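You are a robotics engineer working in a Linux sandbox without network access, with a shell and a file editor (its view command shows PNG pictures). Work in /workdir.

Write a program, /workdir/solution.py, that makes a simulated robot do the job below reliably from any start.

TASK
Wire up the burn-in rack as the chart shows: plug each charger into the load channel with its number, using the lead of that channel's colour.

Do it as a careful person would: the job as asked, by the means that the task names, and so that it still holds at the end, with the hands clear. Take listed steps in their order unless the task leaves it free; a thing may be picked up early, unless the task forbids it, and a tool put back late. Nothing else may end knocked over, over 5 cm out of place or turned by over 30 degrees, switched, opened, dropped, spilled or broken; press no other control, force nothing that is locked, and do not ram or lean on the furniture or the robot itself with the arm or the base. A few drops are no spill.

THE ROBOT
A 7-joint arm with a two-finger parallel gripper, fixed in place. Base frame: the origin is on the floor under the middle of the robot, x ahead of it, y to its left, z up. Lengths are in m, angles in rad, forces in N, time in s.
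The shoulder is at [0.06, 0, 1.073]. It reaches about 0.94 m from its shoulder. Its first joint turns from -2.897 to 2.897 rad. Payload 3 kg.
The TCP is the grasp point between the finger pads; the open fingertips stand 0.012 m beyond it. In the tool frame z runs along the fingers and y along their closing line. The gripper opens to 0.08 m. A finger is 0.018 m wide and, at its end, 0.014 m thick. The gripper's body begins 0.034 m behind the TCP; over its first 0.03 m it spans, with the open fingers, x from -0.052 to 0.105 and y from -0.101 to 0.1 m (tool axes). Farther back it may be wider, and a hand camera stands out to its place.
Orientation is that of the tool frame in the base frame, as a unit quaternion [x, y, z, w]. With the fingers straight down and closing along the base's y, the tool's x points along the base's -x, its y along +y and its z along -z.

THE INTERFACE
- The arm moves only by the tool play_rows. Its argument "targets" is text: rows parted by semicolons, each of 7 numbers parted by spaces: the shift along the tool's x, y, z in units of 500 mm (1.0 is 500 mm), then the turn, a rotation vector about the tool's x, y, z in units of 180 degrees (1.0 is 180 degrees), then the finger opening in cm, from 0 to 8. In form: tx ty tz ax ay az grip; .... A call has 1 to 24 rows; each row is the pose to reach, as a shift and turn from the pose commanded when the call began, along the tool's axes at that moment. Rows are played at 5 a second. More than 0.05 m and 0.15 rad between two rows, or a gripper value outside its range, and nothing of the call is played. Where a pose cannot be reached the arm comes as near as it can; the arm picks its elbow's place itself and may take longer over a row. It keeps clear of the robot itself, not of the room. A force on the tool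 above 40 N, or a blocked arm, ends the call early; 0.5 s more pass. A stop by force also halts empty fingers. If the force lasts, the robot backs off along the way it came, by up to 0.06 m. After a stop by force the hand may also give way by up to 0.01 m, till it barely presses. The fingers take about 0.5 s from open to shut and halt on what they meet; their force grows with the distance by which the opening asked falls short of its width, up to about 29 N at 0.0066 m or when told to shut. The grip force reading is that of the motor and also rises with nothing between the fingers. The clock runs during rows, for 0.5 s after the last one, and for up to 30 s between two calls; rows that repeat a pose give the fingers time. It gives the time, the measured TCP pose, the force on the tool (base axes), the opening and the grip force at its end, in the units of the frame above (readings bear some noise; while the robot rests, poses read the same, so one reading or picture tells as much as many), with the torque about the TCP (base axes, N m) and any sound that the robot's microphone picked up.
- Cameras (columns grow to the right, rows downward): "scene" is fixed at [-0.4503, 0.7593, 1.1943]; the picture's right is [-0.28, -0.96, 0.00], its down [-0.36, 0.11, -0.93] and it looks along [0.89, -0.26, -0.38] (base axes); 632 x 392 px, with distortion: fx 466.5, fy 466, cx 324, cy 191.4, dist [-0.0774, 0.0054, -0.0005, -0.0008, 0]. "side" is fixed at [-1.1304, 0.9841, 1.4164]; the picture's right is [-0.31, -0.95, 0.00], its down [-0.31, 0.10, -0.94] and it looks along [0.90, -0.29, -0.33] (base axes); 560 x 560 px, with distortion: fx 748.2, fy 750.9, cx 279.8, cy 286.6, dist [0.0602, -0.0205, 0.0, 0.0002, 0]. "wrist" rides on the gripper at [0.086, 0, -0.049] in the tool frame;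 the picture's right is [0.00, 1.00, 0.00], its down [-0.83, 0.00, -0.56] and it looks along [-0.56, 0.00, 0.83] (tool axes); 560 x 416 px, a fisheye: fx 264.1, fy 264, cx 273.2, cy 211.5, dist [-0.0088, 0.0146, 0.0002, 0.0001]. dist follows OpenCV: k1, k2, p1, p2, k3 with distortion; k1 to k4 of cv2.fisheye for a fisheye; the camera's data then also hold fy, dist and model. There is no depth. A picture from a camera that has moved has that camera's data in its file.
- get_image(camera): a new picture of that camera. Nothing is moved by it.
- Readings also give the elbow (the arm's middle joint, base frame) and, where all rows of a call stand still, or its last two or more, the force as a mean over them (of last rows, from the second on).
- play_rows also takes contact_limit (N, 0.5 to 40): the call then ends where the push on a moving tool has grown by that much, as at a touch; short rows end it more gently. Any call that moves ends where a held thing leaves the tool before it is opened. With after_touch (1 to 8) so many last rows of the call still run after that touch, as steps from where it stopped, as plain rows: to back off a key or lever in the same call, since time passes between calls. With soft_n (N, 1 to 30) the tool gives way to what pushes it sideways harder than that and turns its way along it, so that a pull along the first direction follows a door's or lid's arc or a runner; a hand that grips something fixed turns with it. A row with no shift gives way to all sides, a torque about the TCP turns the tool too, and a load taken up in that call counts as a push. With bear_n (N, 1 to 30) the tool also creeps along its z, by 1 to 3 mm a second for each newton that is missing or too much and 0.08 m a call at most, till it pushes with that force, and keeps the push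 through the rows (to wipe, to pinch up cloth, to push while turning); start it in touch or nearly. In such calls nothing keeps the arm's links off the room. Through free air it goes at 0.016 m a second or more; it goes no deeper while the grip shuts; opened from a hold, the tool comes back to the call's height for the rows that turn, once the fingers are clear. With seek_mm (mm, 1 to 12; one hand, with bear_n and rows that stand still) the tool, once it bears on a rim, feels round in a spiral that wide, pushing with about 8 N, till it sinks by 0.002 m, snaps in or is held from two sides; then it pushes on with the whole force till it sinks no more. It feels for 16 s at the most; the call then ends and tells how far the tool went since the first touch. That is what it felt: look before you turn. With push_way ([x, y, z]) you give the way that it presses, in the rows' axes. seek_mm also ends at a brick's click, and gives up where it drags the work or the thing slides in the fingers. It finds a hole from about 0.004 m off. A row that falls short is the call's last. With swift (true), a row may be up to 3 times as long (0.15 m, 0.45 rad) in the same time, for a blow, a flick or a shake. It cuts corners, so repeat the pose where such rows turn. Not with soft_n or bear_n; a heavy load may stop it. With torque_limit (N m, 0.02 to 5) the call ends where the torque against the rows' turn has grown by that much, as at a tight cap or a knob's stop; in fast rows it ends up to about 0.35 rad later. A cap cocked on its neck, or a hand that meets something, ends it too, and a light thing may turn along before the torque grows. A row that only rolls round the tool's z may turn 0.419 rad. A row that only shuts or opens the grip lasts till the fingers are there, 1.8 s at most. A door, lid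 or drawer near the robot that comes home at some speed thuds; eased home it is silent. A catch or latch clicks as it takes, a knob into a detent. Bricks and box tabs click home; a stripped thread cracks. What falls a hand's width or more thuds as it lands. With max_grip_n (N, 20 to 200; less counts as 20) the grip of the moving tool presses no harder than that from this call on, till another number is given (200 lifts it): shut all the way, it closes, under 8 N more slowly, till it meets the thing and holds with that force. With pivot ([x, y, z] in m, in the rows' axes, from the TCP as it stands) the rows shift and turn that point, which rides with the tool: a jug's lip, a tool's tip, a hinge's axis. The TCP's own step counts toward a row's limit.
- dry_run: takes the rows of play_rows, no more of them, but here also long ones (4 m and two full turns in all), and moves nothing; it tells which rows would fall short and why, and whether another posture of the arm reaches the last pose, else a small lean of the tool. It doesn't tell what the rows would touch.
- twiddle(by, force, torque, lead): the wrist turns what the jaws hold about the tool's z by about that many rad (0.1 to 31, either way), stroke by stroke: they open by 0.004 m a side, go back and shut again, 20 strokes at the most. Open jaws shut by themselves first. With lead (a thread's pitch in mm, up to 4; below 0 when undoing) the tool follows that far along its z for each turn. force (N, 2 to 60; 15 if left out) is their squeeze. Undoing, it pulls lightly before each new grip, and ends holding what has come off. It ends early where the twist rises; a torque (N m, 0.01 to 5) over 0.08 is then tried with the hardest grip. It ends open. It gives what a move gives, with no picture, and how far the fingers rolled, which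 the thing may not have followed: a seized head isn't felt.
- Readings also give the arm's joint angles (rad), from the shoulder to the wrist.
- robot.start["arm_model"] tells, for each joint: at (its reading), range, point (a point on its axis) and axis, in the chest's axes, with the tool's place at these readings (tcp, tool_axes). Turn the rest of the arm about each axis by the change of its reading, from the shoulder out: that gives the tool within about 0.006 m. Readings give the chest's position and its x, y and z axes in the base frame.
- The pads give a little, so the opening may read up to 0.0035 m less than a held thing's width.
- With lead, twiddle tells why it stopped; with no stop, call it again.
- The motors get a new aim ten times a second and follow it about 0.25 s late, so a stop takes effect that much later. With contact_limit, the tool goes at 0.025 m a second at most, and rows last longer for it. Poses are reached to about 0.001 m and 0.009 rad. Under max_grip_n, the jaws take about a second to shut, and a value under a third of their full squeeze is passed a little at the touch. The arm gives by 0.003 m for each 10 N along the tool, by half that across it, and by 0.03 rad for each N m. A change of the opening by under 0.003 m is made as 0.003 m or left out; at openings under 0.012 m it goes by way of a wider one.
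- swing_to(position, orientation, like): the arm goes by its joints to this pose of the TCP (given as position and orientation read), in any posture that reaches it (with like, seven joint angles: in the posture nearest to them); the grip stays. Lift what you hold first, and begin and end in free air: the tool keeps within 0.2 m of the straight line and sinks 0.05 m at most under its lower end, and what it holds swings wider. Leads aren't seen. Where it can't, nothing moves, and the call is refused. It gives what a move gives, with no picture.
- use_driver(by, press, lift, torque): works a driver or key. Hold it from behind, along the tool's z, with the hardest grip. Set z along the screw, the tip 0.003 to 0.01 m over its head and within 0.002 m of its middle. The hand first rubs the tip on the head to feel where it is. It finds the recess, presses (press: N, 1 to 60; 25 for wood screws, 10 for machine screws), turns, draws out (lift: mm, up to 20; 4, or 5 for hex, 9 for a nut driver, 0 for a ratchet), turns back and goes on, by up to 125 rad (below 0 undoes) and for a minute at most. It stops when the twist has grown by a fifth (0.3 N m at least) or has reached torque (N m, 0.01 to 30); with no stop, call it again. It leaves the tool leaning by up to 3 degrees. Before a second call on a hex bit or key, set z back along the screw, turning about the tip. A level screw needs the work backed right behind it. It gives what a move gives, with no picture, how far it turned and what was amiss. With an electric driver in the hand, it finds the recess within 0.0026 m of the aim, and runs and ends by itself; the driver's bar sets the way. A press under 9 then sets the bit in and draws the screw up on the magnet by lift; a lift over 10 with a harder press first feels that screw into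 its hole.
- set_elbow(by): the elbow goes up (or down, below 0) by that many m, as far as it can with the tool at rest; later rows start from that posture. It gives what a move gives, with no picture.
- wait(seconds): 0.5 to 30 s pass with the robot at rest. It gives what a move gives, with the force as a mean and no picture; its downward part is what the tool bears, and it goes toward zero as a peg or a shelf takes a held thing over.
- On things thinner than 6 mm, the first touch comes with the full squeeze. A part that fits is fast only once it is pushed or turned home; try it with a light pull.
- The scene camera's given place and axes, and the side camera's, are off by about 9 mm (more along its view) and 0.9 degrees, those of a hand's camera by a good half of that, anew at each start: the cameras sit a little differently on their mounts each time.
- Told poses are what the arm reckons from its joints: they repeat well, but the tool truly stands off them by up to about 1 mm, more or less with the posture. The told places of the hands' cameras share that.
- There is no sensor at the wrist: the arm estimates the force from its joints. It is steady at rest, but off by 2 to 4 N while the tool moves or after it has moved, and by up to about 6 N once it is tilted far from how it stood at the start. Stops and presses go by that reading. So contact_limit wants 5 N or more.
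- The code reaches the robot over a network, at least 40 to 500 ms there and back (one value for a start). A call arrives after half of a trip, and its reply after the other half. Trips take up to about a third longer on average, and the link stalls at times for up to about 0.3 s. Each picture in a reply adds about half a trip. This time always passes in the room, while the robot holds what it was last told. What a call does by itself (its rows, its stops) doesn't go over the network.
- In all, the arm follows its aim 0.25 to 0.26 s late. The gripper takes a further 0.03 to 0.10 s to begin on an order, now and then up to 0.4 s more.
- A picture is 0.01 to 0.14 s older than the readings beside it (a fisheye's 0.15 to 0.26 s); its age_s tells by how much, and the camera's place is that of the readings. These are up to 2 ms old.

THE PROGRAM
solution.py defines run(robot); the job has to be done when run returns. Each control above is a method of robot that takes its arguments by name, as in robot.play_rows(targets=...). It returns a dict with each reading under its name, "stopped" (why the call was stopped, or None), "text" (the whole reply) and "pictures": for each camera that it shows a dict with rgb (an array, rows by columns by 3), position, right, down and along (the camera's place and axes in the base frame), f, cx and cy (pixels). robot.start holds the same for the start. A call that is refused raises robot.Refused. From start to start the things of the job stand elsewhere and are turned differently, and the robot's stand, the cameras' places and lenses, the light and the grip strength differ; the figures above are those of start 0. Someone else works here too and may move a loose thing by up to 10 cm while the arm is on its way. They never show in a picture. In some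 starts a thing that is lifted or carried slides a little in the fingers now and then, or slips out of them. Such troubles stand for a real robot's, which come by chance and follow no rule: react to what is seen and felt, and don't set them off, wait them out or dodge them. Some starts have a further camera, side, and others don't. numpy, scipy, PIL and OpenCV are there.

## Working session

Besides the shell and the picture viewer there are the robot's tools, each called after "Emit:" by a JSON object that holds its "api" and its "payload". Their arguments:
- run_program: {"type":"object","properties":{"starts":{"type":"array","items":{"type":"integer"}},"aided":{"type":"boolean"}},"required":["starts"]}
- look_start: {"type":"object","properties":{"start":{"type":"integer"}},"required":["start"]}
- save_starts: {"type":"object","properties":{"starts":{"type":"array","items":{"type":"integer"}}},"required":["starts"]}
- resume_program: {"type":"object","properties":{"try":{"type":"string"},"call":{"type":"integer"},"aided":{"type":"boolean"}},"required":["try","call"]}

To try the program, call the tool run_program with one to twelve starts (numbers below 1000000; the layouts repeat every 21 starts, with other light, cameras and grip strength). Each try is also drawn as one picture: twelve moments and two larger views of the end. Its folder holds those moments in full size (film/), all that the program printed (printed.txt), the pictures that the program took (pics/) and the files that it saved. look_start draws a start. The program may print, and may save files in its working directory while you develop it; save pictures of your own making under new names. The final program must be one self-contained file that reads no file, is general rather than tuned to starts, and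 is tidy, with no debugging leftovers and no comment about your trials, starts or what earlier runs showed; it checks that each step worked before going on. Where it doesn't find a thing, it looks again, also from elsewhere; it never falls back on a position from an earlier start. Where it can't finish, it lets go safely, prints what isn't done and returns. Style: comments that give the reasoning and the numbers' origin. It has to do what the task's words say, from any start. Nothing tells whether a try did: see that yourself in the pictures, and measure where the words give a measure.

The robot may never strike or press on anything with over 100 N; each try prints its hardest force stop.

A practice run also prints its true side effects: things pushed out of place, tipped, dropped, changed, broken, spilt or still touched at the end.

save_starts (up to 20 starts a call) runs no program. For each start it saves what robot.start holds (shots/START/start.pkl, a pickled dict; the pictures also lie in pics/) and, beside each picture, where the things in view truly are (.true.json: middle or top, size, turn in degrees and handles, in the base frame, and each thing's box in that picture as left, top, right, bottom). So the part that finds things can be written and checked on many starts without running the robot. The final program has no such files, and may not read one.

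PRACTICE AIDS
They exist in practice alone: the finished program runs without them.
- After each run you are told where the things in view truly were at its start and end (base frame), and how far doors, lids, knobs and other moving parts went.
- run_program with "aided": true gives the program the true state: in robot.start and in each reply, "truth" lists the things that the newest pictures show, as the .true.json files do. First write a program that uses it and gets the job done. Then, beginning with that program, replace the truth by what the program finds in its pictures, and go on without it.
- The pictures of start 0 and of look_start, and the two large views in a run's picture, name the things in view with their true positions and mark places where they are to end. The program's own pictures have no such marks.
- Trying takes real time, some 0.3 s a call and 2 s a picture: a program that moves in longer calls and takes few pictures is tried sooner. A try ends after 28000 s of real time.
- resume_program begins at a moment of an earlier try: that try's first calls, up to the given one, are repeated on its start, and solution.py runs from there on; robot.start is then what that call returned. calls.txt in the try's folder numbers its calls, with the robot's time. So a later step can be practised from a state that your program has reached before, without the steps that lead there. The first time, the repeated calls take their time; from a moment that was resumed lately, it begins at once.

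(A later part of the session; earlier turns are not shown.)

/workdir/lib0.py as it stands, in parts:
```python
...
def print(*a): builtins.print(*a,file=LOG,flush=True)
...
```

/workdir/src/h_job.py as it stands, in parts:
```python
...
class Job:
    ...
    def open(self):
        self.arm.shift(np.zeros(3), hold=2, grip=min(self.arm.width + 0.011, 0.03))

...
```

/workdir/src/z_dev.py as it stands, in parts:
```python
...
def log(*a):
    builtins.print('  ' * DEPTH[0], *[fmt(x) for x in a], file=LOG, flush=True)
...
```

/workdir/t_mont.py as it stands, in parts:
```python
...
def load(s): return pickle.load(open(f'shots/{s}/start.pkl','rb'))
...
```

View /workdir/v/a.png

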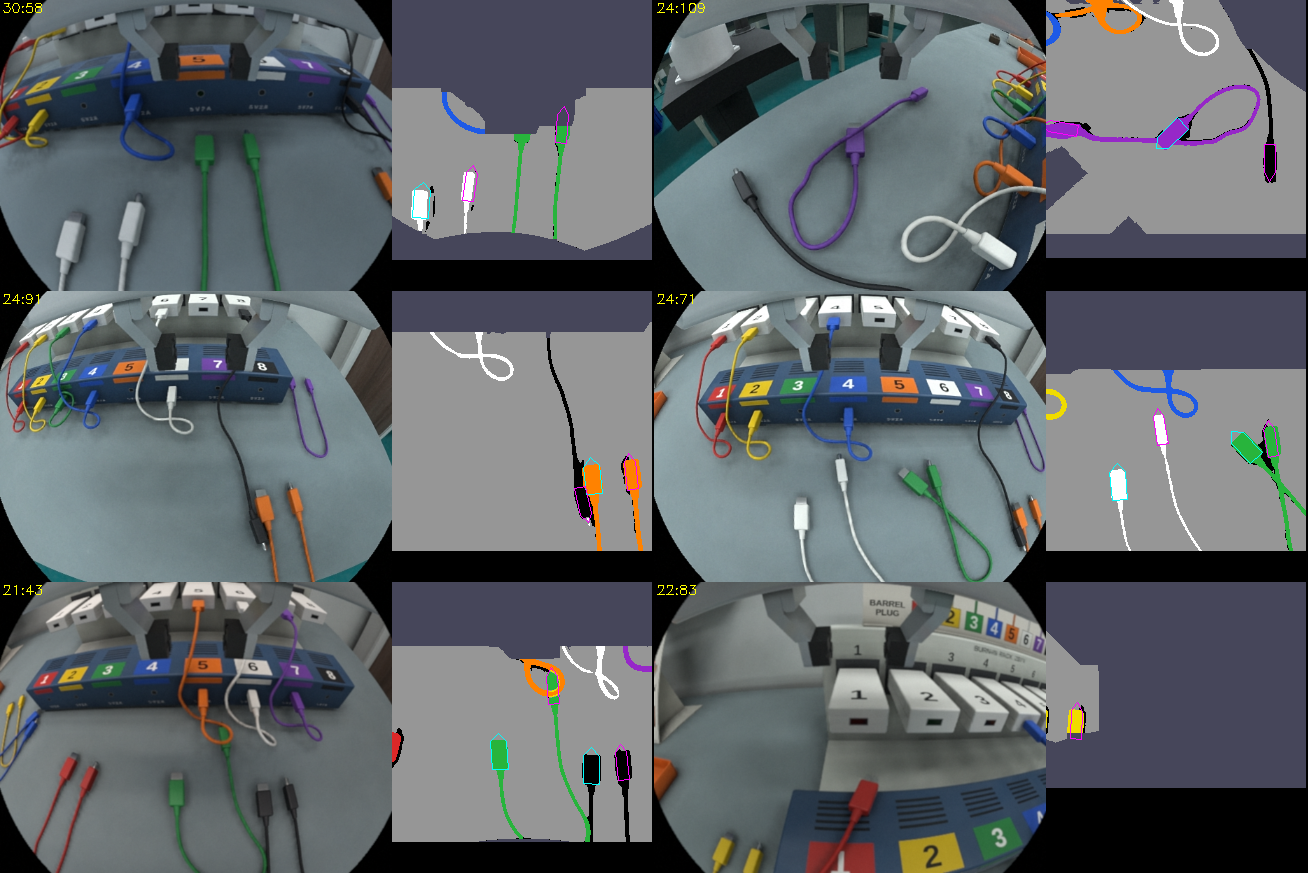

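```bash
cd /workdir; cat > t24.py <<'E'
import re,glob,sys,numpy as np
R=[]
for d in sorted(glob.glob(sys.argv[1])):
    L=open(d+'/log.txt').read().split('\n'); flat=False
    for i,l in enumerate(L):
        if '> plug_flat' in l: flat=True
        if '> scan' in l: flat=False
        m=re.search(r'> plug_barrel (\d) (\[.*\])',l)
        if m and flat:
            k=int(m.group(1)); near=eval(m.group(2)); flat=False
            q=next((q for q in (re.search(r"< look_for \['S', 'P\((\w+) (\w+) (\[.*?\]) h(\S+)",x) for x in L[i:i+9]) if q),None)
            if q:
                at=eval(q.group(3)); R.append((int(d.split('start')[1]),k,near[0]-(k-3.5)*0.062,at[0]-near[0],at[1],float(q.group(4))%(2*np.pi)))
R=np.array(R); np.set_printoptions(precision=3,suppress=True)
for off in sorted(set(R[:,2].round(2))):
    m=R[:,2].round(2)==off; print(off,m.sum(),R[m,3:].mean(0),R[m,3:].std(0),R[m,3:].min(0),R[m,3:].max(0))
for s in sorted(set(R[:,0])): m=(R[:,0]==s); print(int(s),R[m,3:].mean(0),R[m,3:].std(0))
E
python3 t24.py 'runs/022*'; python3 - <<'E'
import pickle
s=pickle.load(open('/workdir/shots/0/start.pkl','rb')); print(s['arm_model']['range'], s['joint angles'])
E
```

```text
-0.03 3 [ 0.01  -0.173  3.142] [0.017 0.011 0.499] [-0.011 -0.188  2.49 ] [ 0.03  -0.165  3.703]
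-0.02 7 [ 0.005 -0.181  3.386] [0.015 0.013 0.101] [-0.013 -0.197  3.163] [ 0.038 -0.156  3.493]
0.0 85 [ 0.006 -0.177  3.443] [0.021 0.015 0.319] [-0.062 -0.261  1.64 ] [ 0.068 -0.14   4.583]
0.05 4 [ 0.016 -0.167  3.616] [0.012 0.012 0.223] [ 0.008 -0.179  3.243] [ 0.037 -0.148  3.833]
0.06 3 [-0.001 -0.175  3.405] [0.003 0.002 0.454] [-0.003 -0.178  2.78 ] [ 0.003 -0.172  3.843]
21 [ 0.002 -0.176  3.448] [0.007 0.007 0.138]
22 [ 0.011 -0.169  3.393] [0.016 0.008 0.373]
23 [ 0.001 -0.186  3.273] [0.028 0.028 0.632]
24 [ 0.005 -0.173  3.505] [0.015 0.011 0.142]
25 [ 0.009 -0.171  3.363] [0.033 0.014 0.415]
26 [ 0.01  -0.176  3.479] [0.018 0.006 0.119]
27 [ 0.013 -0.179  3.499] [0.011 0.005 0.062]
28 [ 0.007 -0.173  3.506] [0.025 0.003 0.161]
29 [ 0.002 -0.174  3.349] [0.008 0.01  0.294]
30 [ 0.005 -0.179  3.504] [0.005 0.004 0.3  ]
31 [ 0.002 -0.182  3.542] [0.023 0.03  0.387]
32 [ 0.011 -0.178  3.333] [0.025 0.008 0.272]
[[-2.86234, 2.86234], [-1.72788, 1.72788], [-2.86234, 2.86234], [0.10472, 3.03687], [-2.86234, 2.86234], [-0.57596, 3.12414], [-3.64774, 2.07694]] [0.405, -0.597, -0.065, 2.681, -0.044, 1.054, 0.37]
```

```bash
cd /workdir; ls; wc -l src/*; cat build.sh; cat src/a_head.py src/b_view.py
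```

```text
__pycache__
ba0.py
ba1.py
banks.pkl
build.sh
crop.py
dev.py
fin.py
full.py
g0.pkl
g1.pkl
geo.py
hand.py
lib0.py
mkres.py
mont.py
pics
runs
see.py
shots
solution.py
src
start0
t1.py
t10.py
t11.py
t12.py
t13.py
t14.py
t15.py
t16.py
t17.py
t18.py
t19.py
t2.py
t20.py
t21.py
t22.py
t23.py
t24.py
t3.py
t4.py
t5.py
t6.py
t7.py
t8.py
t9.py
t_mont.py
v
why.py
   81 src/a_head.py
  251 src/b_view.py
  262 src/c_leads.py
  123 src/d_arm.py
   49 src/e_survey.py
   73 src/f_grip.py
   52 src/g_push.py
  433 src/h_job.py
   13 src/x_probe.py
   11 src/x_survey.py
   66 src/z_dev.py
 1414 total
#!/bin/sh
cd /workdir; if [ "$1" = final ]; then cat src/[a-w]_*.py > solution.py; else cat src/[a-w]_*.py src/z_dev.py $1 > solution.py; fi; python3 -m py_compile solution.py && wc -l solution.py
"""Wire the burn-in rack: for each channel, its lead's flat plug goes into the charger and its barrel
plug into the load bank.

Planning is done in the bank's frame: the origin is on the table under the middle of the bank's front
face, u runs to the right (channel 1 to 8), n into the rack and h up. A heading is measured from n,
anticlockwise. Lengths are in m, angles in rad.
"""
import contextlib
import itertools
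import re

import cv2
import numpy as np
from scipy.optimize import least_squares
from scipy.spatial.transform import Rotation

UP = np.array([0.0, 0.0, 1.0])
AHEAD = np.array([0.0, 1.0, 0.0])

# The chart's colours, channel 1 first, and how they look to the cameras.
COLOURS = ("red", "yellow", "green", "blue", "orange", "white", "purple", "black")
LABEL_RGB = np.array([(175, 45, 45), (215, 180, 35), (50, 140, 65), (45, 80, 185),
                      (215, 105, 35), (215, 215, 210), (115, 60, 165), (45, 47, 52)], float)
BANK_RGB = np.array((55.0, 80.0, 115.0))

# The rack's dimensions, triangulated from hand-camera pictures. The table's height and the chargers'
# place behind the bank only start the search: the survey measures both.
TABLE_Z = 0.74
PITCH = 0.062
CHANNEL_U = (np.arange(8) - 3.5) * PITCH
BANK_HALF, BANK_DEPTH, BANK_TOP = 0.252, 0.07, 0.06
LABEL_HALF, LABEL_N, STRIP_H = 0.0223, (0.0026, 0.0326), (0.046, 0.055)
SOCKET_H, SOCKET_RADIUS = 0.031, 0.0025
PORT_N, PORT_H, PORT_HALF = 0.1057, 0.1112, (0.0067, 0.0027)
# The bank and the chargers as boxes (low and high corner), with room for the play between the two.
FIXTURES = np.array([[(-BANK_HALF, 0, 0), (BANK_HALF, BANK_DEPTH, BANK_TOP)], [(-0.3, 0.085, 0), (0.3, 0.35, 0.13)]])


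class Trouble(Exception):
    """A step didn't work; the caller lets go and looks again."""


def wrap(angle):
    return (angle + np.pi) % (2 * np.pi) - np.pi


def level(heading):
    """The level unit vector with this heading."""
    return np.array([-np.sin(heading), np.cos(heading), 0.0])


def tool_axes(heading, tilt=0.0):
    """The tool's axes (columns) for a plug with this heading. The camera is then over the cord, and a
    positive tilt points the fingers forward, which brings the wrist nearer to the shoulder."""
    ahead = level(heading)
    down = np.array([-ahead, np.cross(UP, ahead), -UP]).T
    return down @ Rotation.from_rotvec([0, -tilt, 0]).as_matrix()


class Frame:
    """A level frame whose second axis has the given yaw in the parent frame."""

    def __init__(self, x, y, z, yaw):
        self.origin, self.yaw = np.array([x, y, z], float), yaw
        s, c = np.sin(yaw), np.cos(yaw)
        self.axes = np.array([[s, c, 0], [-c, s, 0], [0, 0, 1]])

    def out(self, points):
        return np.asarray(points) @ self.axes.T + self.origin

    def into(self, points):
        return (np.asarray(points) - self.origin) @ self.axes


BASE = Frame(0, 0, 0, np.pi / 2)


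def box_corners(low, high):
    return np.array(list(itertools.product(*zip(low, high))), float)


# ---------------------------------------------------------------- pictures

class View:
    """One picture, with its camera placed in a chosen frame."""

    # The hand camera's told place and axes (rows: right, down, along) in the tool frame.
    MOUNT_AT = np.array([0.086, 0.0, -0.049])
    MOUNT_AXES = np.array([[0, 1, 0], [-0.8269, 0, -0.5623], [-0.5623, 0, 0.8269]])

    def __init__(self, picture, opening=None, mount=np.zeros(6)):
        """opening is the fingers', for a picture of the hand camera."""
        self.picture, self.opening = picture, opening
        self.rgb = picture["rgb"]
        self.told_axes = np.array([picture["right"], picture["down"], picture["along"]], float)
        self.told_at = np.array(picture["position"], float)
        self.place(BASE, mount)
        self.clear = self.clear_pixels()

    def place(self, frame, mount):
        """Put the camera into a frame; mount is its true shift and turn from the told pose."""
        self.at = frame.into(self.told_at + mount[:3] @ self.told_axes)
        self.axes = Rotation.from_rotvec(mount[3:]).as_matrix().T @ self.told_axes @ frame.axes
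        return self

    def project(self, points):
        """Pixels of points; those that the lens doesn't cover land far outside the picture."""
        p, k = self.picture, self.picture["dist"]
        x, y, z = np.moveaxis((np.asarray(points) - self.at) @ self.axes.T, -1, 0)
        if p["model"] == "fisheye":
            r = np.maximum(np.hypot(x, y), 1e-9)
            t = np.arctan2(r, z)
            t2 = t * t
            scale = np.where(t < 1.5, t * (1 + t2 * (k[0] + t2 * (k[1] + t2 * (k[2] + t2 * k[3])))), 9) / r
        else:
            z = np.maximum(z, 1e-3)
            r2 = (x * x + y * y) / z ** 2
            scale = np.where(r2 < 1.2, 1 + r2 * (k[0] + r2 * k[1]), 9) / z
        return np.stack([p["cx"] + p["f"] * scale * x, p["cy"] + p["fy"] * scale * y], -1)

    def tool_pose(self):
        """The TCP and the tool's axes in the base frame. The camera's told pose has finer digits than
        the plain readings."""
        axes = Rotation.from_matrix(self.told_axes.T @ self.MOUNT_AXES).as_matrix()
        return self.told_at - axes @ self.MOUNT_AT, axes

    def clear_pixels(self):
        """Where the picture shows the room, not the hand or the fisheye's black corners."""
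        clear = np.ones(self.rgb.shape[:2], np.uint8)
        if self.opening is None:
            return clear
        p = self.picture
        rows, cols = np.indices(clear.shape)
        clear[np.hypot(cols - p["cx"], rows - p["cy"]) > 1.04 * p["f"]] = 0
        tcp, axes = self.tool_pose()
        y = self.opening / 2
        parts = [box_corners((-0.011, y - 0.001, -0.016), (0.010, y + 0.016, 0.0135)),
                 np.r_[box_corners((-0.011, y, -0.016), (0.011, y + 0.017, -0.008)),
                       box_corners((-0.012, y + 0.006, -0.036), (0.016, y + 0.034, -0.030))]]
        for part, side in itertools.product(parts, (1, -1)):
            outline = self.project(tcp + part * (1, side, 1) @ axes.T).astype(np.int32)
            cv2.fillConvexPoly(clear, cv2.convexHull(outline), 0)
        palm = np.array([(0.032, y, -0.032) for y in np.linspace(-0.11, 0.11, 15)])
        edge = self.project(tcp + palm @ axes.T)
        cv2.fillPoly(clear, [np.r_[edge, [(2000, 2000), (-2000, 2000)]].astype(np.int32)], 0)
        return clear

    def sample(self, points, image=None):
        """The picture's colours at a two-dimensional array of points, and which of them are in view."""
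        q = self.project(points).astype(np.float32)
        return (cv2.remap(self.rgb if image is None else image, q, None, cv2.INTER_LINEAR),
                cv2.remap(self.clear, q, None, cv2.INTER_NEAREST) > 0)


def plane(us, ns, hs):
    """A grid of points; one of the three coordinates is a single number."""
    return np.squeeze(np.stack(np.meshgrid(us, ns, hs), -1))


def chroma(rgb):
    """Two colour ratios and the brightness, as logarithms: shade then changes the last alone."""
    r, g, b = np.moveaxis(np.log(np.asarray(rgb, np.float32) + 12), -1, 0)
    return np.stack([r - g, b - (r + g) / 2, (r + g + b) / 3], -1)


def likeness(features, rgb):
    """0 to 1; the widths cover the cameras' colour casts and exposures."""
    return np.exp(-0.5 * (((features - chroma(rgb)) / np.float32([0.25, 0.3, 0.55])) ** 2).sum(-1))


# ---------------------------------------------------------------- finding the rack

def spot_bank(view):
    """Search a picture for the row of eight labels on navy. Gives a score (up to 8) and a rough frame."""
    cell = 0.005
    ticks = np.arange(-1.1, 1.1, cell)
    rgb, seen = view.place(BASE, np.zeros(6)).sample(plane(ticks, ticks, TABLE_Z + BANK_TOP))
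    features = chroma(rgb)
    labels = [cv2.blur(likeness(features, c) * seen, (4, 4)) for c in LABEL_RGB]
    navy = cv2.blur(likeness(features, BANK_RGB) * seen, (2, 2))
    yaws = np.radians(np.arange(0, 360, 1.5))
    right, ahead = np.c_[np.sin(yaws), -np.cos(yaws)], np.c_[np.cos(yaws), np.sin(yaws)]
    best = (0.0, None)
    for k in (0, 1, 2, 4, 6):  # the colours that stand out from a grey room seed the search
        seeds = np.argwhere(labels[k] > 0.35)[:, ::-1]
        if not len(seeds):
            continue
        seeds = seeds[::len(seeds) // 1500 + 1]

        def at(image, u, n):
            q = np.clip(np.rint(seeds[:, None] + (u * right + n * ahead) / cell).astype(int), 0, len(ticks) - 1)
            return image[q[..., 1], q[..., 0]]

        score = sum(at(labels[c], u, 0) * (0.4 + 0.3 * at(navy, u + PITCH / 2, 0.01) + 0.3 * at(navy, u, 0.032))
                    for c, u in enumerate(CHANNEL_U - CHANNEL_U[k]))
        i, j = np.unravel_index(score.argmax(), score.shape)
        if score[i, j] > best[0]:
            x, y = ticks[seeds[i]] - CHANNEL_U[k] * right[j] - np.mean(LABEL_N) * ahead[j]
            best = (score[i, j], Frame(x, y, TABLE_Z, wrap(yaws[j])))
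    return best


def rack_outlines():
    """Short pieces (two ends each) of the edges of the labels, strips, sockets and ports; with each,
    from how far it can be measured, and whether it is on a charger."""
    def quad(corners, count):
        corners = np.array(corners)
        return [(a + (b - a) * t, a + (b - a) * (t + 0.01)) for a, b in zip(corners, np.roll(corners, 1, 0))
                for t in np.linspace(0.2, 0.8, count)]

    ring = ((-1, 0), (1, 0), (1, 1), (-1, 1))
    pieces, ranges, on_charger = [], [], []
    for u in CHANNEL_U:
        label = quad([(u + s * LABEL_HALF, LABEL_N[i], BANK_TOP) for s, i in ring], 4)
        strip = quad([(u + s * LABEL_HALF, 0, STRIP_H[i]) for s, i in ring], 4)
        socket = [[(u + SOCKET_RADIUS * np.cos(b), 0, SOCKET_H + SOCKET_RADIUS * np.sin(b)) for b in (a, a + 0.01)]
                  for a in np.arange(8) * np.pi / 4]
        port = quad([(u + s * PORT_HALF[0], 0, PORT_H + (2 * i - 1) * PORT_HALF[1]) for s, i in ring], 3)
        for group, limit in ((label, 0.3), (strip, 0.25), (socket, 0.16), (port, 0.3)):
            pieces += group
            ranges += [limit] * len(group)
            on_charger += [group is port] * len(group)
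    return np.array(pieces), np.array(ranges), np.array(on_charger)


def find_edges(view, pieces, reach):
    """The strongest edge within reach (px) across each piece: found or not, its pixel and its normal."""
    start, end = np.moveaxis(view.project(pieces), 1, 0)
    normal = (end - start)[:, ::-1] * (-1, 1)
    normal /= np.linalg.norm(normal, axis=1)[:, None] + 1e-12
    steps = np.arange(-reach - 0.5, reach + 0.51, 0.25)
    line = (start[:, None] + normal[:, None] * steps[:, None]).astype(np.float32)
    profile = cv2.remap(cv2.GaussianBlur(view.rgb.astype(np.float32), (0, 0), 0.6), line, None, cv2.INTER_LINEAR)
    slope = np.linalg.norm(profile[:, 4:] - profile[:, :-4], axis=-1)
    peak = slope.argmax(1)
    found = (peak > 0) & (peak < slope.shape[1] - 1) & (slope.max(1) > 6)
    found &= cv2.remap(view.clear, line, None, cv2.INTER_NEAREST).all(1)
    weight = np.clip(slope - 0.7 * slope.max(1)[:, None], 0, None)
    offset = weight @ steps[2:-2] / (weight.sum(1) + 1e-9)
    return found, start + normal * offset[:, None], normal


def patch_scores(match, seen, size, surround):
    """By how much a box of this size (cells) stands out from its surround, all over a match map."""
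    outer = tuple(s + 2 * surround for s in size)
    inside, around = cv2.blur(match, size), cv2.blur(match, outer)
    share = np.prod(size) / np.prod(outer)
    return (inside - around) / (1 - share) * (cv2.blur(seen.astype(np.float32), outer) > 0.97)


class Rack:
    """The bank's frame, the chargers' frame within it, and the hand camera's true mount, all fitted
    together: views at several headings and tilts tell the mount's error from the rack's place."""

    def __init__(self, rough):
        self.start = np.r_[np.zeros(6), rough.origin, rough.yaw, 0, PORT_N, 0, np.pi / 2]
        self.adopt(self.start)

    def adopt(self, values):
        self.values, self.mount = values, values[:6]
        self.frame, self.chargers = Frame(*values[6:10]), Frame(*values[10:])

    def solve(self, views, sightings, noise):
        """sightings, per view: model points, on a charger or not, their pixels, the measured directions."""
        # One sigma: the mount as the robot's data give it, the rest loose.
        prior = np.r_[[0.004] * 3, [0.007] * 3, 0.05, 0.05, 0.01, 0.2, 0.02, 0.01, 0.005, 0.02]

        def misses(values):
            self.adopt(values)
            out = [(values - self.start) / prior * noise]
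            for view, (points, on_charger, pixels, normals) in zip(views, sightings):
                points = np.where(on_charger[:, None], self.chargers.out(points), points)
                out.append(((view.place(self.frame, self.mount).project(points) - pixels) * normals).sum(1))
            return np.concatenate(out)

        fit = least_squares(misses, self.values, loss="cauchy", f_scale=noise, x_scale=prior)
        return np.median(abs(misses(fit.x)))

    def port_scores(self, view, us):
        """A grid on the chargers' faces, in steps of 0.5 mm, and how like a port's middle each point is."""
        grid = self.chargers.out(plane(us, 0, PORT_H + np.arange(-20, 21) * 0.0005).swapaxes(0, 1))
        image, seen = view.sample(grid)
        return grid, patch_scores(-chroma(image)[..., 2], seen, (27, 11), 4)

    def find_row(self, views):
        """The chargers stand up to half a pitch to one side of the bank, so one port alone can't tell
        which it is: slide all eight along together."""
        us, shifts = np.arange(-0.35, 0.35, 0.0005), np.arange(-0.06, 0.06, 0.001)
        scores = np.max([self.port_scores(view, us)[1].max(0) for view in views], 0)
        values = self.values.copy()
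        values[10] += shifts[np.interp(CHANNEL_U + shifts[:, None], us, scores).sum(1).argmax()]
        self.adopt(values)

    def middles(self, view, ports):
        """Sightings of the middles of the labels (and ports), searched for within 2 cm of the model."""
        view.place(self.frame, self.mount)
        points, on_charger, pixels = [], [], []
        for u, rgb in zip(CHANNEL_U, LABEL_RGB):
            label = np.array([u, np.mean(LABEL_N), BANK_TOP])
            grid = label + plane(np.arange(-45, 46), np.arange(-38, 39), 0) * 0.001
            image, seen = view.sample(grid)
            searches = [(label, False, 0.2, grid, patch_scores(likeness(chroma(image), rgb), seen, (45, 31), 3))]
            if ports:
                searches.append(((u, 0, PORT_H), True, 0.4, *self.port_scores(view, u + np.arange(-50, 51) * 0.0005)))
            for middle, is_port, least, grid, scores in searches:
                if scores.max() > least:
                    points.append(middle)
                    on_charger.append(is_port)
                    pixels.append(view.project(grid.reshape(-1, 3)[scores.argmax()]))
        twice = np.repeat(np.arange(len(points)), 2)
        return (np.reshape(points, (-1, 3))[twice], np.array(on_charger, bool)[twice],
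                np.reshape(pixels, (-1, 2))[twice], np.tile(np.eye(2), (len(points), 1)))

    def fit(self, views):
        """Middles first, then edges. True if the model sits on the pictures."""
        self.solve(views, [self.middles(view, False) for view in views], 2.0)
        self.find_row(views)
        for _ in range(2):
            self.solve(views, [self.middles(view, True) for view in views], 2.0)
        pieces, ranges, on_charger = rack_outlines()
        for reach in (3, 2, 1.5, 1.5):
            placed = np.where(on_charger[:, None, None], self.chargers.out(pieces), pieces)
            sightings = []
            for view in views:
                found, pixels, normals = find_edges(view, placed, reach)
                found &= np.linalg.norm(placed[:, 0] - view.at, axis=1) < ranges
                sightings.append((pieces[found, 0], on_charger[found], pixels[found], normals[found]))
            self.miss = self.solve(views, sightings, 0.5)
        self.count = sum(s[1].sum() for s in sightings)
        return self.miss < 0.35 and self.count > 100
```

```bash
cd /workdir; cat src/c_leads.py
```

```text
# ---------------------------------------------------------------- finding the leads

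FLAT, BARREL = 0, 1
KINDS = ("flat", "barrel")
WHITE, BLACK, BARE, UNSEEN = 5, 7, 8, 9
CORD, LUMP = 1, 2
# A plug's body is 28 mm long, with 10 mm of metal in front and a 10 mm sleeve behind.
BODY_HALF, METAL, SLEEVE = 0.014, 0.010, 0.010
WIDTH, HEIGHT = (0.016, 0.011), (0.009, 0.011)
# The six hues as multiples of the table's colour beside them, which takes out cast and exposure.
HUES = {0: (1.47, 0.50, 0.44), 1: (1.86, 1.44, 0.34), 2: (0.52, 1.08, 0.63),
        3: (0.49, 0.73, 1.37), 4: (1.85, 0.94, 0.41), 6: (1.02, 0.62, 1.24)}


def disc(size):
    return cv2.getStructuringElement(cv2.MORPH_ELLIPSE, (size, size))


class Plug:
    """A plug's pose: the middle of its body, its heading, its pitch (tip up is positive) and its roll."""

    def __init__(self, channel, kind, at, heading, pitch=0.0, roll=0.0):
        self.channel, self.kind, self.at = channel, kind, np.array(at, float)
        self.heading, self.pitch, self.roll, self.misfit = heading, pitch, roll, 0.0

    @property
    def axes(self):
        """Rows, before the roll: along, to the left, up."""
        ahead = level(self.heading)
        along = ahead * np.cos(self.pitch) + UP * np.sin(self.pitch)
        left = np.array([-ahead[1], ahead[0], 0])
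        return np.array([along, left, UP * np.cos(self.pitch) - ahead * np.sin(self.pitch)])

    @property
    def section(self):
        """The corners of the body's cross-section (left, up), less their rounding."""
        s, c = np.sin(self.roll), np.cos(self.roll)
        half = np.array([WIDTH[self.kind], HEIGHT[self.kind]]) / 2 - 0.0004
        return box_corners(-half, half) @ [[c, s], [-s, c]]

    def parts(self):
        """Corner points of the body, of the sleeve with a stub of cord, and of the metal."""
        w, t = WIDTH[self.kind] / 2, HEIGHT[self.kind] / 2
        section = self.section + np.sign(self.section) * (0.0004, 0)
        # The lower edges lie in shade; a white plug's sides are as dull as the table nearly to the top.
        section[:, 1] = np.maximum(section[:, 1], t - 0.004 if self.channel == WHITE else 0.001 - t)
        body = np.array([(along, *corner) for along in (-BODY_HALF, BODY_HALF) for corner in section])
        sleeve = np.r_[box_corners((-BODY_HALF, -0.003, -0.002), (-BODY_HALF, 0.003, 0.002)),
                       box_corners((-0.034, -0.0018, -0.001), (-0.034, 0.0018, 0.001))]
        metal = box_corners((BODY_HALF, 0.001 - w, -t), (BODY_HALF + METAL, w - 0.001, 0.003))
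        return [self.at + part @ self.axes for part in (body, sleeve, metal)]


class Sheet:
    """A picture redrawn on the table's plane in 1 mm cells, each with the lead whose colour it has."""

    CELL, H = 0.001, 0.005
    # The part of the plane that is looked at: the table's front and both sides of the bank.
    LOW, HIGH = np.array([-0.5, -0.27]), np.array([0.5, 0.16])

    def __init__(self, view, middle, reach):
        self.eye = view.at
        self.low = np.clip(middle[:2] - reach, self.LOW, self.HIGH - 0.1)
        high = np.clip(middle[:2] + reach, self.LOW + 0.1, self.HIGH)
        grid = plane(np.arange(self.low[0], high[0], self.CELL), np.arange(self.low[1], high[1], self.CELL), self.H)
        self.grid = grid[..., :2].astype(np.float32)
        rgb, seen = view.sample(grid)
        for box in FIXTURES:
            box = box_corners(*box + np.array([[-0.004], [0.004]]) * (1, 1, 0))
            box[:, 2] = np.minimum(box[:, 2], self.eye[2] - 0.02)
            hidden = cv2.convexHull(self.cells(self.cast(box)).astype(np.int32))
            seen &= cv2.fillConvexPoly(np.ones(seen.shape, np.uint8), hidden, 0) > 0
        self.label, self.share = self.classify(*self.over_table(rgb, seen))
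        # The shadow at the foot of a fixture is as dark as the black lead.
        for low, high in FIXTURES:
            foot = ((grid > low - 0.016) & (grid < high + 0.016)).all(-1) & (self.label == BLACK)
            self.label[foot], self.share[foot] = UNSEEN, 0
        self.owners = np.where((self.share > 0.5) | (self.label == UNSEEN), self.label, BARE).astype(np.uint8)

    @staticmethod
    def over_table(rgb, seen):
        """Each cell's colour as a multiple of the bare table's around it, and which cells are table."""
        def spread(image, cells):
            small = cv2.resize(image, None, fx=0.25, fy=0.25, interpolation=cv2.INTER_AREA)
            return cv2.resize(cv2.GaussianBlur(small, (0, 0), cells / 4), seen.shape[::-1])

        rgb = cv2.GaussianBlur(rgb.astype(np.float32), (0, 0), 0.6) + 1
        table = np.median(rgb[seen][::7], 0) if seen.any() else np.float32(100)
        for limit, cells in ((0.45, 36), (0.3, 16)):
            odd = np.uint8(abs(np.log(rgb / table)).max(-1) > limit)
            weight = np.float32(seen & (cv2.dilate(odd * seen, disc(11)) == 0)) + np.float32(1e-4)
            table = spread(rgb * weight[..., None], cells) / spread(weight, cells)[..., None]
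        # An odd patch wider than two plugs side by side is the floor or the tray.
        floor = cv2.morphologyEx(odd | ~seen, cv2.MORPH_OPEN, np.ones((41, 41), np.uint8))
        return rgb / table, seen & (floor == 0)

    @staticmethod
    def classify(ratio, seen):
        """For each cell the likeliest lead, and how much of the cell that lead fills (0 to 1)."""
        light = ratio.mean(-1)
        tint = (ratio - light[..., None]) / (light[..., None] + 0.1)
        hues = np.float32(list(HUES.values()))
        hues = (hues - hues.mean(1)[:, None]) / (hues.mean(1)[:, None] + 0.1)
        size = np.linalg.norm(hues, axis=1)
        along = tint @ (hues / size[:, None]).T
        best = along.argmax(-1)
        label = np.uint8(list(HUES))[best]
        share = np.clip((along.max(-1) / size[best] - 0.45) / 0.4 + 0.5, 0, 1)
        # White is 1.8 times as bright as the table. Black is 0.25 to 0.55 times as bright, and its gloss
        # is a little redder than the table; shadows keep the table's tint and mostly stay above 0.6.
        dark = light - 2 * np.clip(ratio[..., 0] - ratio[..., 1], 0, 0.05)
        for grey, fill in ((WHITE, (light - 1.3) / 0.4 + 0.5), (BLACK, (0.56 - dark) / 0.2 + 0.5)):
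            wins = (share < 0.5) & (fill > share)
            label[wins], share[wins] = grey, np.minimum(fill, 1)[wins]
        label[share <= 0], label[~seen] = BARE, UNSEEN
        return label, share.astype(np.float32)

    def cast(self, points):
        """Where points appear on the sheet."""
        span = points - self.eye
        return (self.eye + span * ((self.H - self.eye[2]) / span[..., 2])[..., None])[..., :2]

    def cells(self, points):
        return (np.asarray(points)[..., :2] - self.low) / self.CELL

    def lookup(self, image, points, outside):
        q = self.cells(points).astype(np.float32).reshape(1, -1, 2)
        return cv2.remap(image, q, None, cv2.INTER_NEAREST, borderValue=outside).reshape(np.shape(points)[:-1])

    def evidence(self, channel):
        """How much of each cell is this lead's, and whether that is known: another lead may hide it.
        Dark cells count as known, since most of them are shadows."""
        return self.share * (self.label == channel), np.isin(self.owners, (channel, BARE, BLACK))

    def outside(self, plug, grid):
        """The distance of cells from the plug's outline (negative inside), and from its metal's."""
        gaps = []
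        for part in plug.parts():
            hull = cv2.convexHull(self.cast(part).astype(np.float32))[:, 0]
            normals = (np.roll(hull, -1, 0) - hull)[:, ::-1] * np.float32([1, -1])
            normals /= np.linalg.norm(normals, axis=1)[:, None] + 1e-12
            gaps.append((grid @ normals.T - (hull * normals).sum(1)).max(-1))
        return np.minimum(gaps[0], gaps[1]), gaps[2]

    def candidates(self, channel, kinds):
        """Rough poses of either plug on each patch of the colour that is thicker than a cord."""
        share, known = self.evidence(channel)
        vote = cv2.blur((2 * share - 1) * known, (2, 2)).astype(np.float32)
        vote = cv2.copyMakeBorder(vote, 80, 80, 80, 80, cv2.BORDER_CONSTANT, value=0)
        _, _, stats, middles = cv2.connectedComponentsWithStats(np.uint8(cv2.blur(share, (9, 9)) > 0.75))
        offsets = plane(np.arange(-20, 21), np.arange(-20, 21), 0)[..., :2] * 2 * self.CELL
        found = []
        for i in np.argsort(-stats[1:, 4])[:4] + 1:
            if not 12 < stats[i, 4] < 2000:
                continue
            col, row = np.rint(middles[i]).astype(int)
            window = vote[row + 16:row + 145:2, col + 16:col + 145:2]
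            for kind in kinds:
                middle, scores = np.r_[self.grid[row, col], HEIGHT[kind] / 2], []
                headings = np.arange(30) * 2 * np.pi / 30
                for heading in headings:
                    gap = self.outside(Plug(channel, kind, middle, heading), middle[:2] + offsets)[0]
                    template = np.interp(gap, (-0.001, 0.001, 0.003, 0.004), (1, -0.5, -0.5, 0))
                    scores.append(cv2.matchTemplate(window, np.float32(template), cv2.TM_CCORR) / abs(template).sum())
                scores = np.array(scores)
                for _ in range(2):  # a patch can be two plugs that touch
                    j, y, x = np.unravel_index(scores.argmax(), scores.shape)
                    if scores[j, y, x] > 0.4:
                        found.append(Plug(channel, kind, middle + np.array([x - 12, y - 12, 0]) * 2 * self.CELL,
                                          headings[j]))
                    scores[:, max(y - 4, 0):y + 5, max(x - 4, 0):x + 5] = -1
        return found

    def plugs(self, channel, kinds=(FLAT, BARREL)):
        """The lead's plugs that show on this sheet, by kind: the choice with the least misfit in all.
        Good fits come to 0.04 to 0.15; a plug that is left out counts as 0.3."""
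        fits = [fit_plug([self], rough) for rough in self.candidates(channel, kinds)]
        choices = [[None] + [plug for plug in fits if plug.kind == kind] for kind in kinds]
        best = min((pair for pair in itertools.product(*choices)
                    if len(pair) < 2 or None in pair or np.linalg.norm(pair[0].at - pair[1].at) > 0.011),
                   key=lambda pair: sum(plug.misfit if plug else 0.3 for plug in pair))
        return {plug.kind: plug for plug in best if plug}

    def trace(self, plug, length):
        """Points 3 mm apart along the cord behind a plug, each with its heading toward the plug. Where
        another lead lies over the cord, the trace goes straight on."""
        share = cv2.GaussianBlur(self.evidence(plug.channel)[0], (0, 0), 1.5)
        at, heading = plug.at - level(plug.heading) * (BODY_HALF + SLEEVE), plug.heading
        turns, trail, lost = np.linspace(-0.6, 0.6, 25), [], 0
        while len(trail) * 0.003 < length and lost < 3:
            rays = np.array([at - np.outer(np.arange(3, 13) * 0.001, level(heading + turn)) for turn in turns])
            heading += 0.6 * turns[(self.lookup(share, rays, 0).mean(1) - 0.15 * abs(turns)).argmax()]
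            at = at - 0.003 * level(heading)
            lost = lost + 1 if self.lookup(self.owners, at, UNSEEN) in (BARE, UNSEEN) else 0
            trail.append((at, heading))
        return trail[:len(trail) - lost]

    def cord_points(self, channel):
        """Points all along the middle of a lead, each with both headings of the lead there."""
        own = cv2.GaussianBlur(np.float32(self.owners == channel), (0, 0), 1.5)
        slope_n, slope_u = np.gradient(own)
        sine, cosine = (cv2.blur(image, (15, 15)) for image in (2 * slope_u * slope_n, slope_u ** 2 - slope_n ** 2))
        cells = np.argwhere((own > 0.6) & (own > cv2.dilate(own, disc(5)) - 0.05))[::8]
        return [(np.r_[self.grid[row, col], 0], np.arctan2(sine[row, col], cosine[row, col]) / 2 + turn)
                for row, col in cells for turn in (0, np.pi)]

    def clutter(self, plug=None):
        """What lies on each cell, apart from the given plug: nothing (0), a CORD or a LUMP."""
        owners = self.owners.copy()
        if plug:
            owners[np.minimum(*self.outside(plug, self.grid)) < 0.002] = BARE
        bodies = sum(cv2.morphologyEx(np.uint8(owners == channel), cv2.MORPH_OPEN, disc(8)) for channel in range(8))
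        # Near a plug's body even thin things stand high: they are its sleeve or its metal.
        return np.uint8(owners < BARE) * (CORD + (cv2.dilate(bodies, disc(19)) > 0)).astype(np.uint8)


def fit_plug(sheets, rough):
    """Fit the plug's outline to the sheets. Two sheets from different places also give its height and
    pitch, for it may rest on a cord. The misfit is the wrong area as a share of the outline's."""
    samples = []
    for sheet in sheets:
        share, known = sheet.evidence(rough.channel)
        col, row = np.rint(sheet.cells(rough.at)).astype(int)
        window = np.s_[max(row - 48, 0):max(row + 49, 0), max(col - 48, 0):max(col + 49, 0)]
        gap, metal_gap = sheet.outside(rough, sheet.grid[window])
        # The cord tells front from back, so the lane ahead of the plug counts too.
        reverse = Plug(rough.channel, rough.kind, rough.at, rough.heading + np.pi)
        near = (gap < 0.005) | (sheet.outside(reverse, sheet.grid[window])[0] < 0.002)
        if rough.channel in (WHITE, BLACK):  # the metal often mirrors something as bright or dark as these
            near &= (metal_gap > 0) | (gap < -0.002)
        if len(sheets) > 1:  # the cord behind the sleeve bends up or down, which isn't the plug's pitch
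            near &= (sheet.grid[window] - sheet.cast(rough.at)) @ level(rough.heading)[:2] > -0.022
        near &= known[window]
        samples.append((sheet.grid[window][near], share[window][near]))
    # Steps in u, n and heading; in height and pitch; in roll. Its cord can hold a barrel plug on edge.
    steps = np.array([0.001, 0.001, 0.04, 0.001, 0.04, 0.15])
    free = np.array([True] * 3 + [len(sheets) > 1] * 2 + [rough.kind == BARREL])

    def posed(x):
        change = np.zeros(6)
        change[free] = x * steps[free]
        plug = Plug(rough.channel, rough.kind, rough.at + (*change[:2], 0), wrap(rough.heading + change[2]),
                    change[4], change[5] + 0.3 * free[5])
        plug.at[2] = plug.section[:, 1].max() + 0.0004 + max(change[3], -0.001)
        return plug

    def fills(x):
        return [np.clip(0.5 - sheet.outside(posed(x), grid)[0] / 0.0025, 0, 1)
                for sheet, (grid, _) in zip(sheets, samples)]

    def misses(x):
        return np.concatenate([fill - share for fill, (_, share) in zip(fills(x), samples)] + [0.3 * x])

    x = least_squares(lambda y: misses(y - 10), np.full(free.sum(), 10.0), diff_step=0.005, max_nfev=12,
                      xtol=1e-3).x - 10
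    plug = posed(x)
    wrong, shown = (misses(x)[:-len(x)] ** 2).sum(), sum(fill.sum() for fill in fills(x))
    whole = len(sheets) * (2 * BODY_HALF * WIDTH[plug.kind] + 0.00005) / Sheet.CELL ** 2
    plug.misfit = (wrong + 0.7 * max(whole - shown, 0)) / max(shown, whole)
    return plug
```

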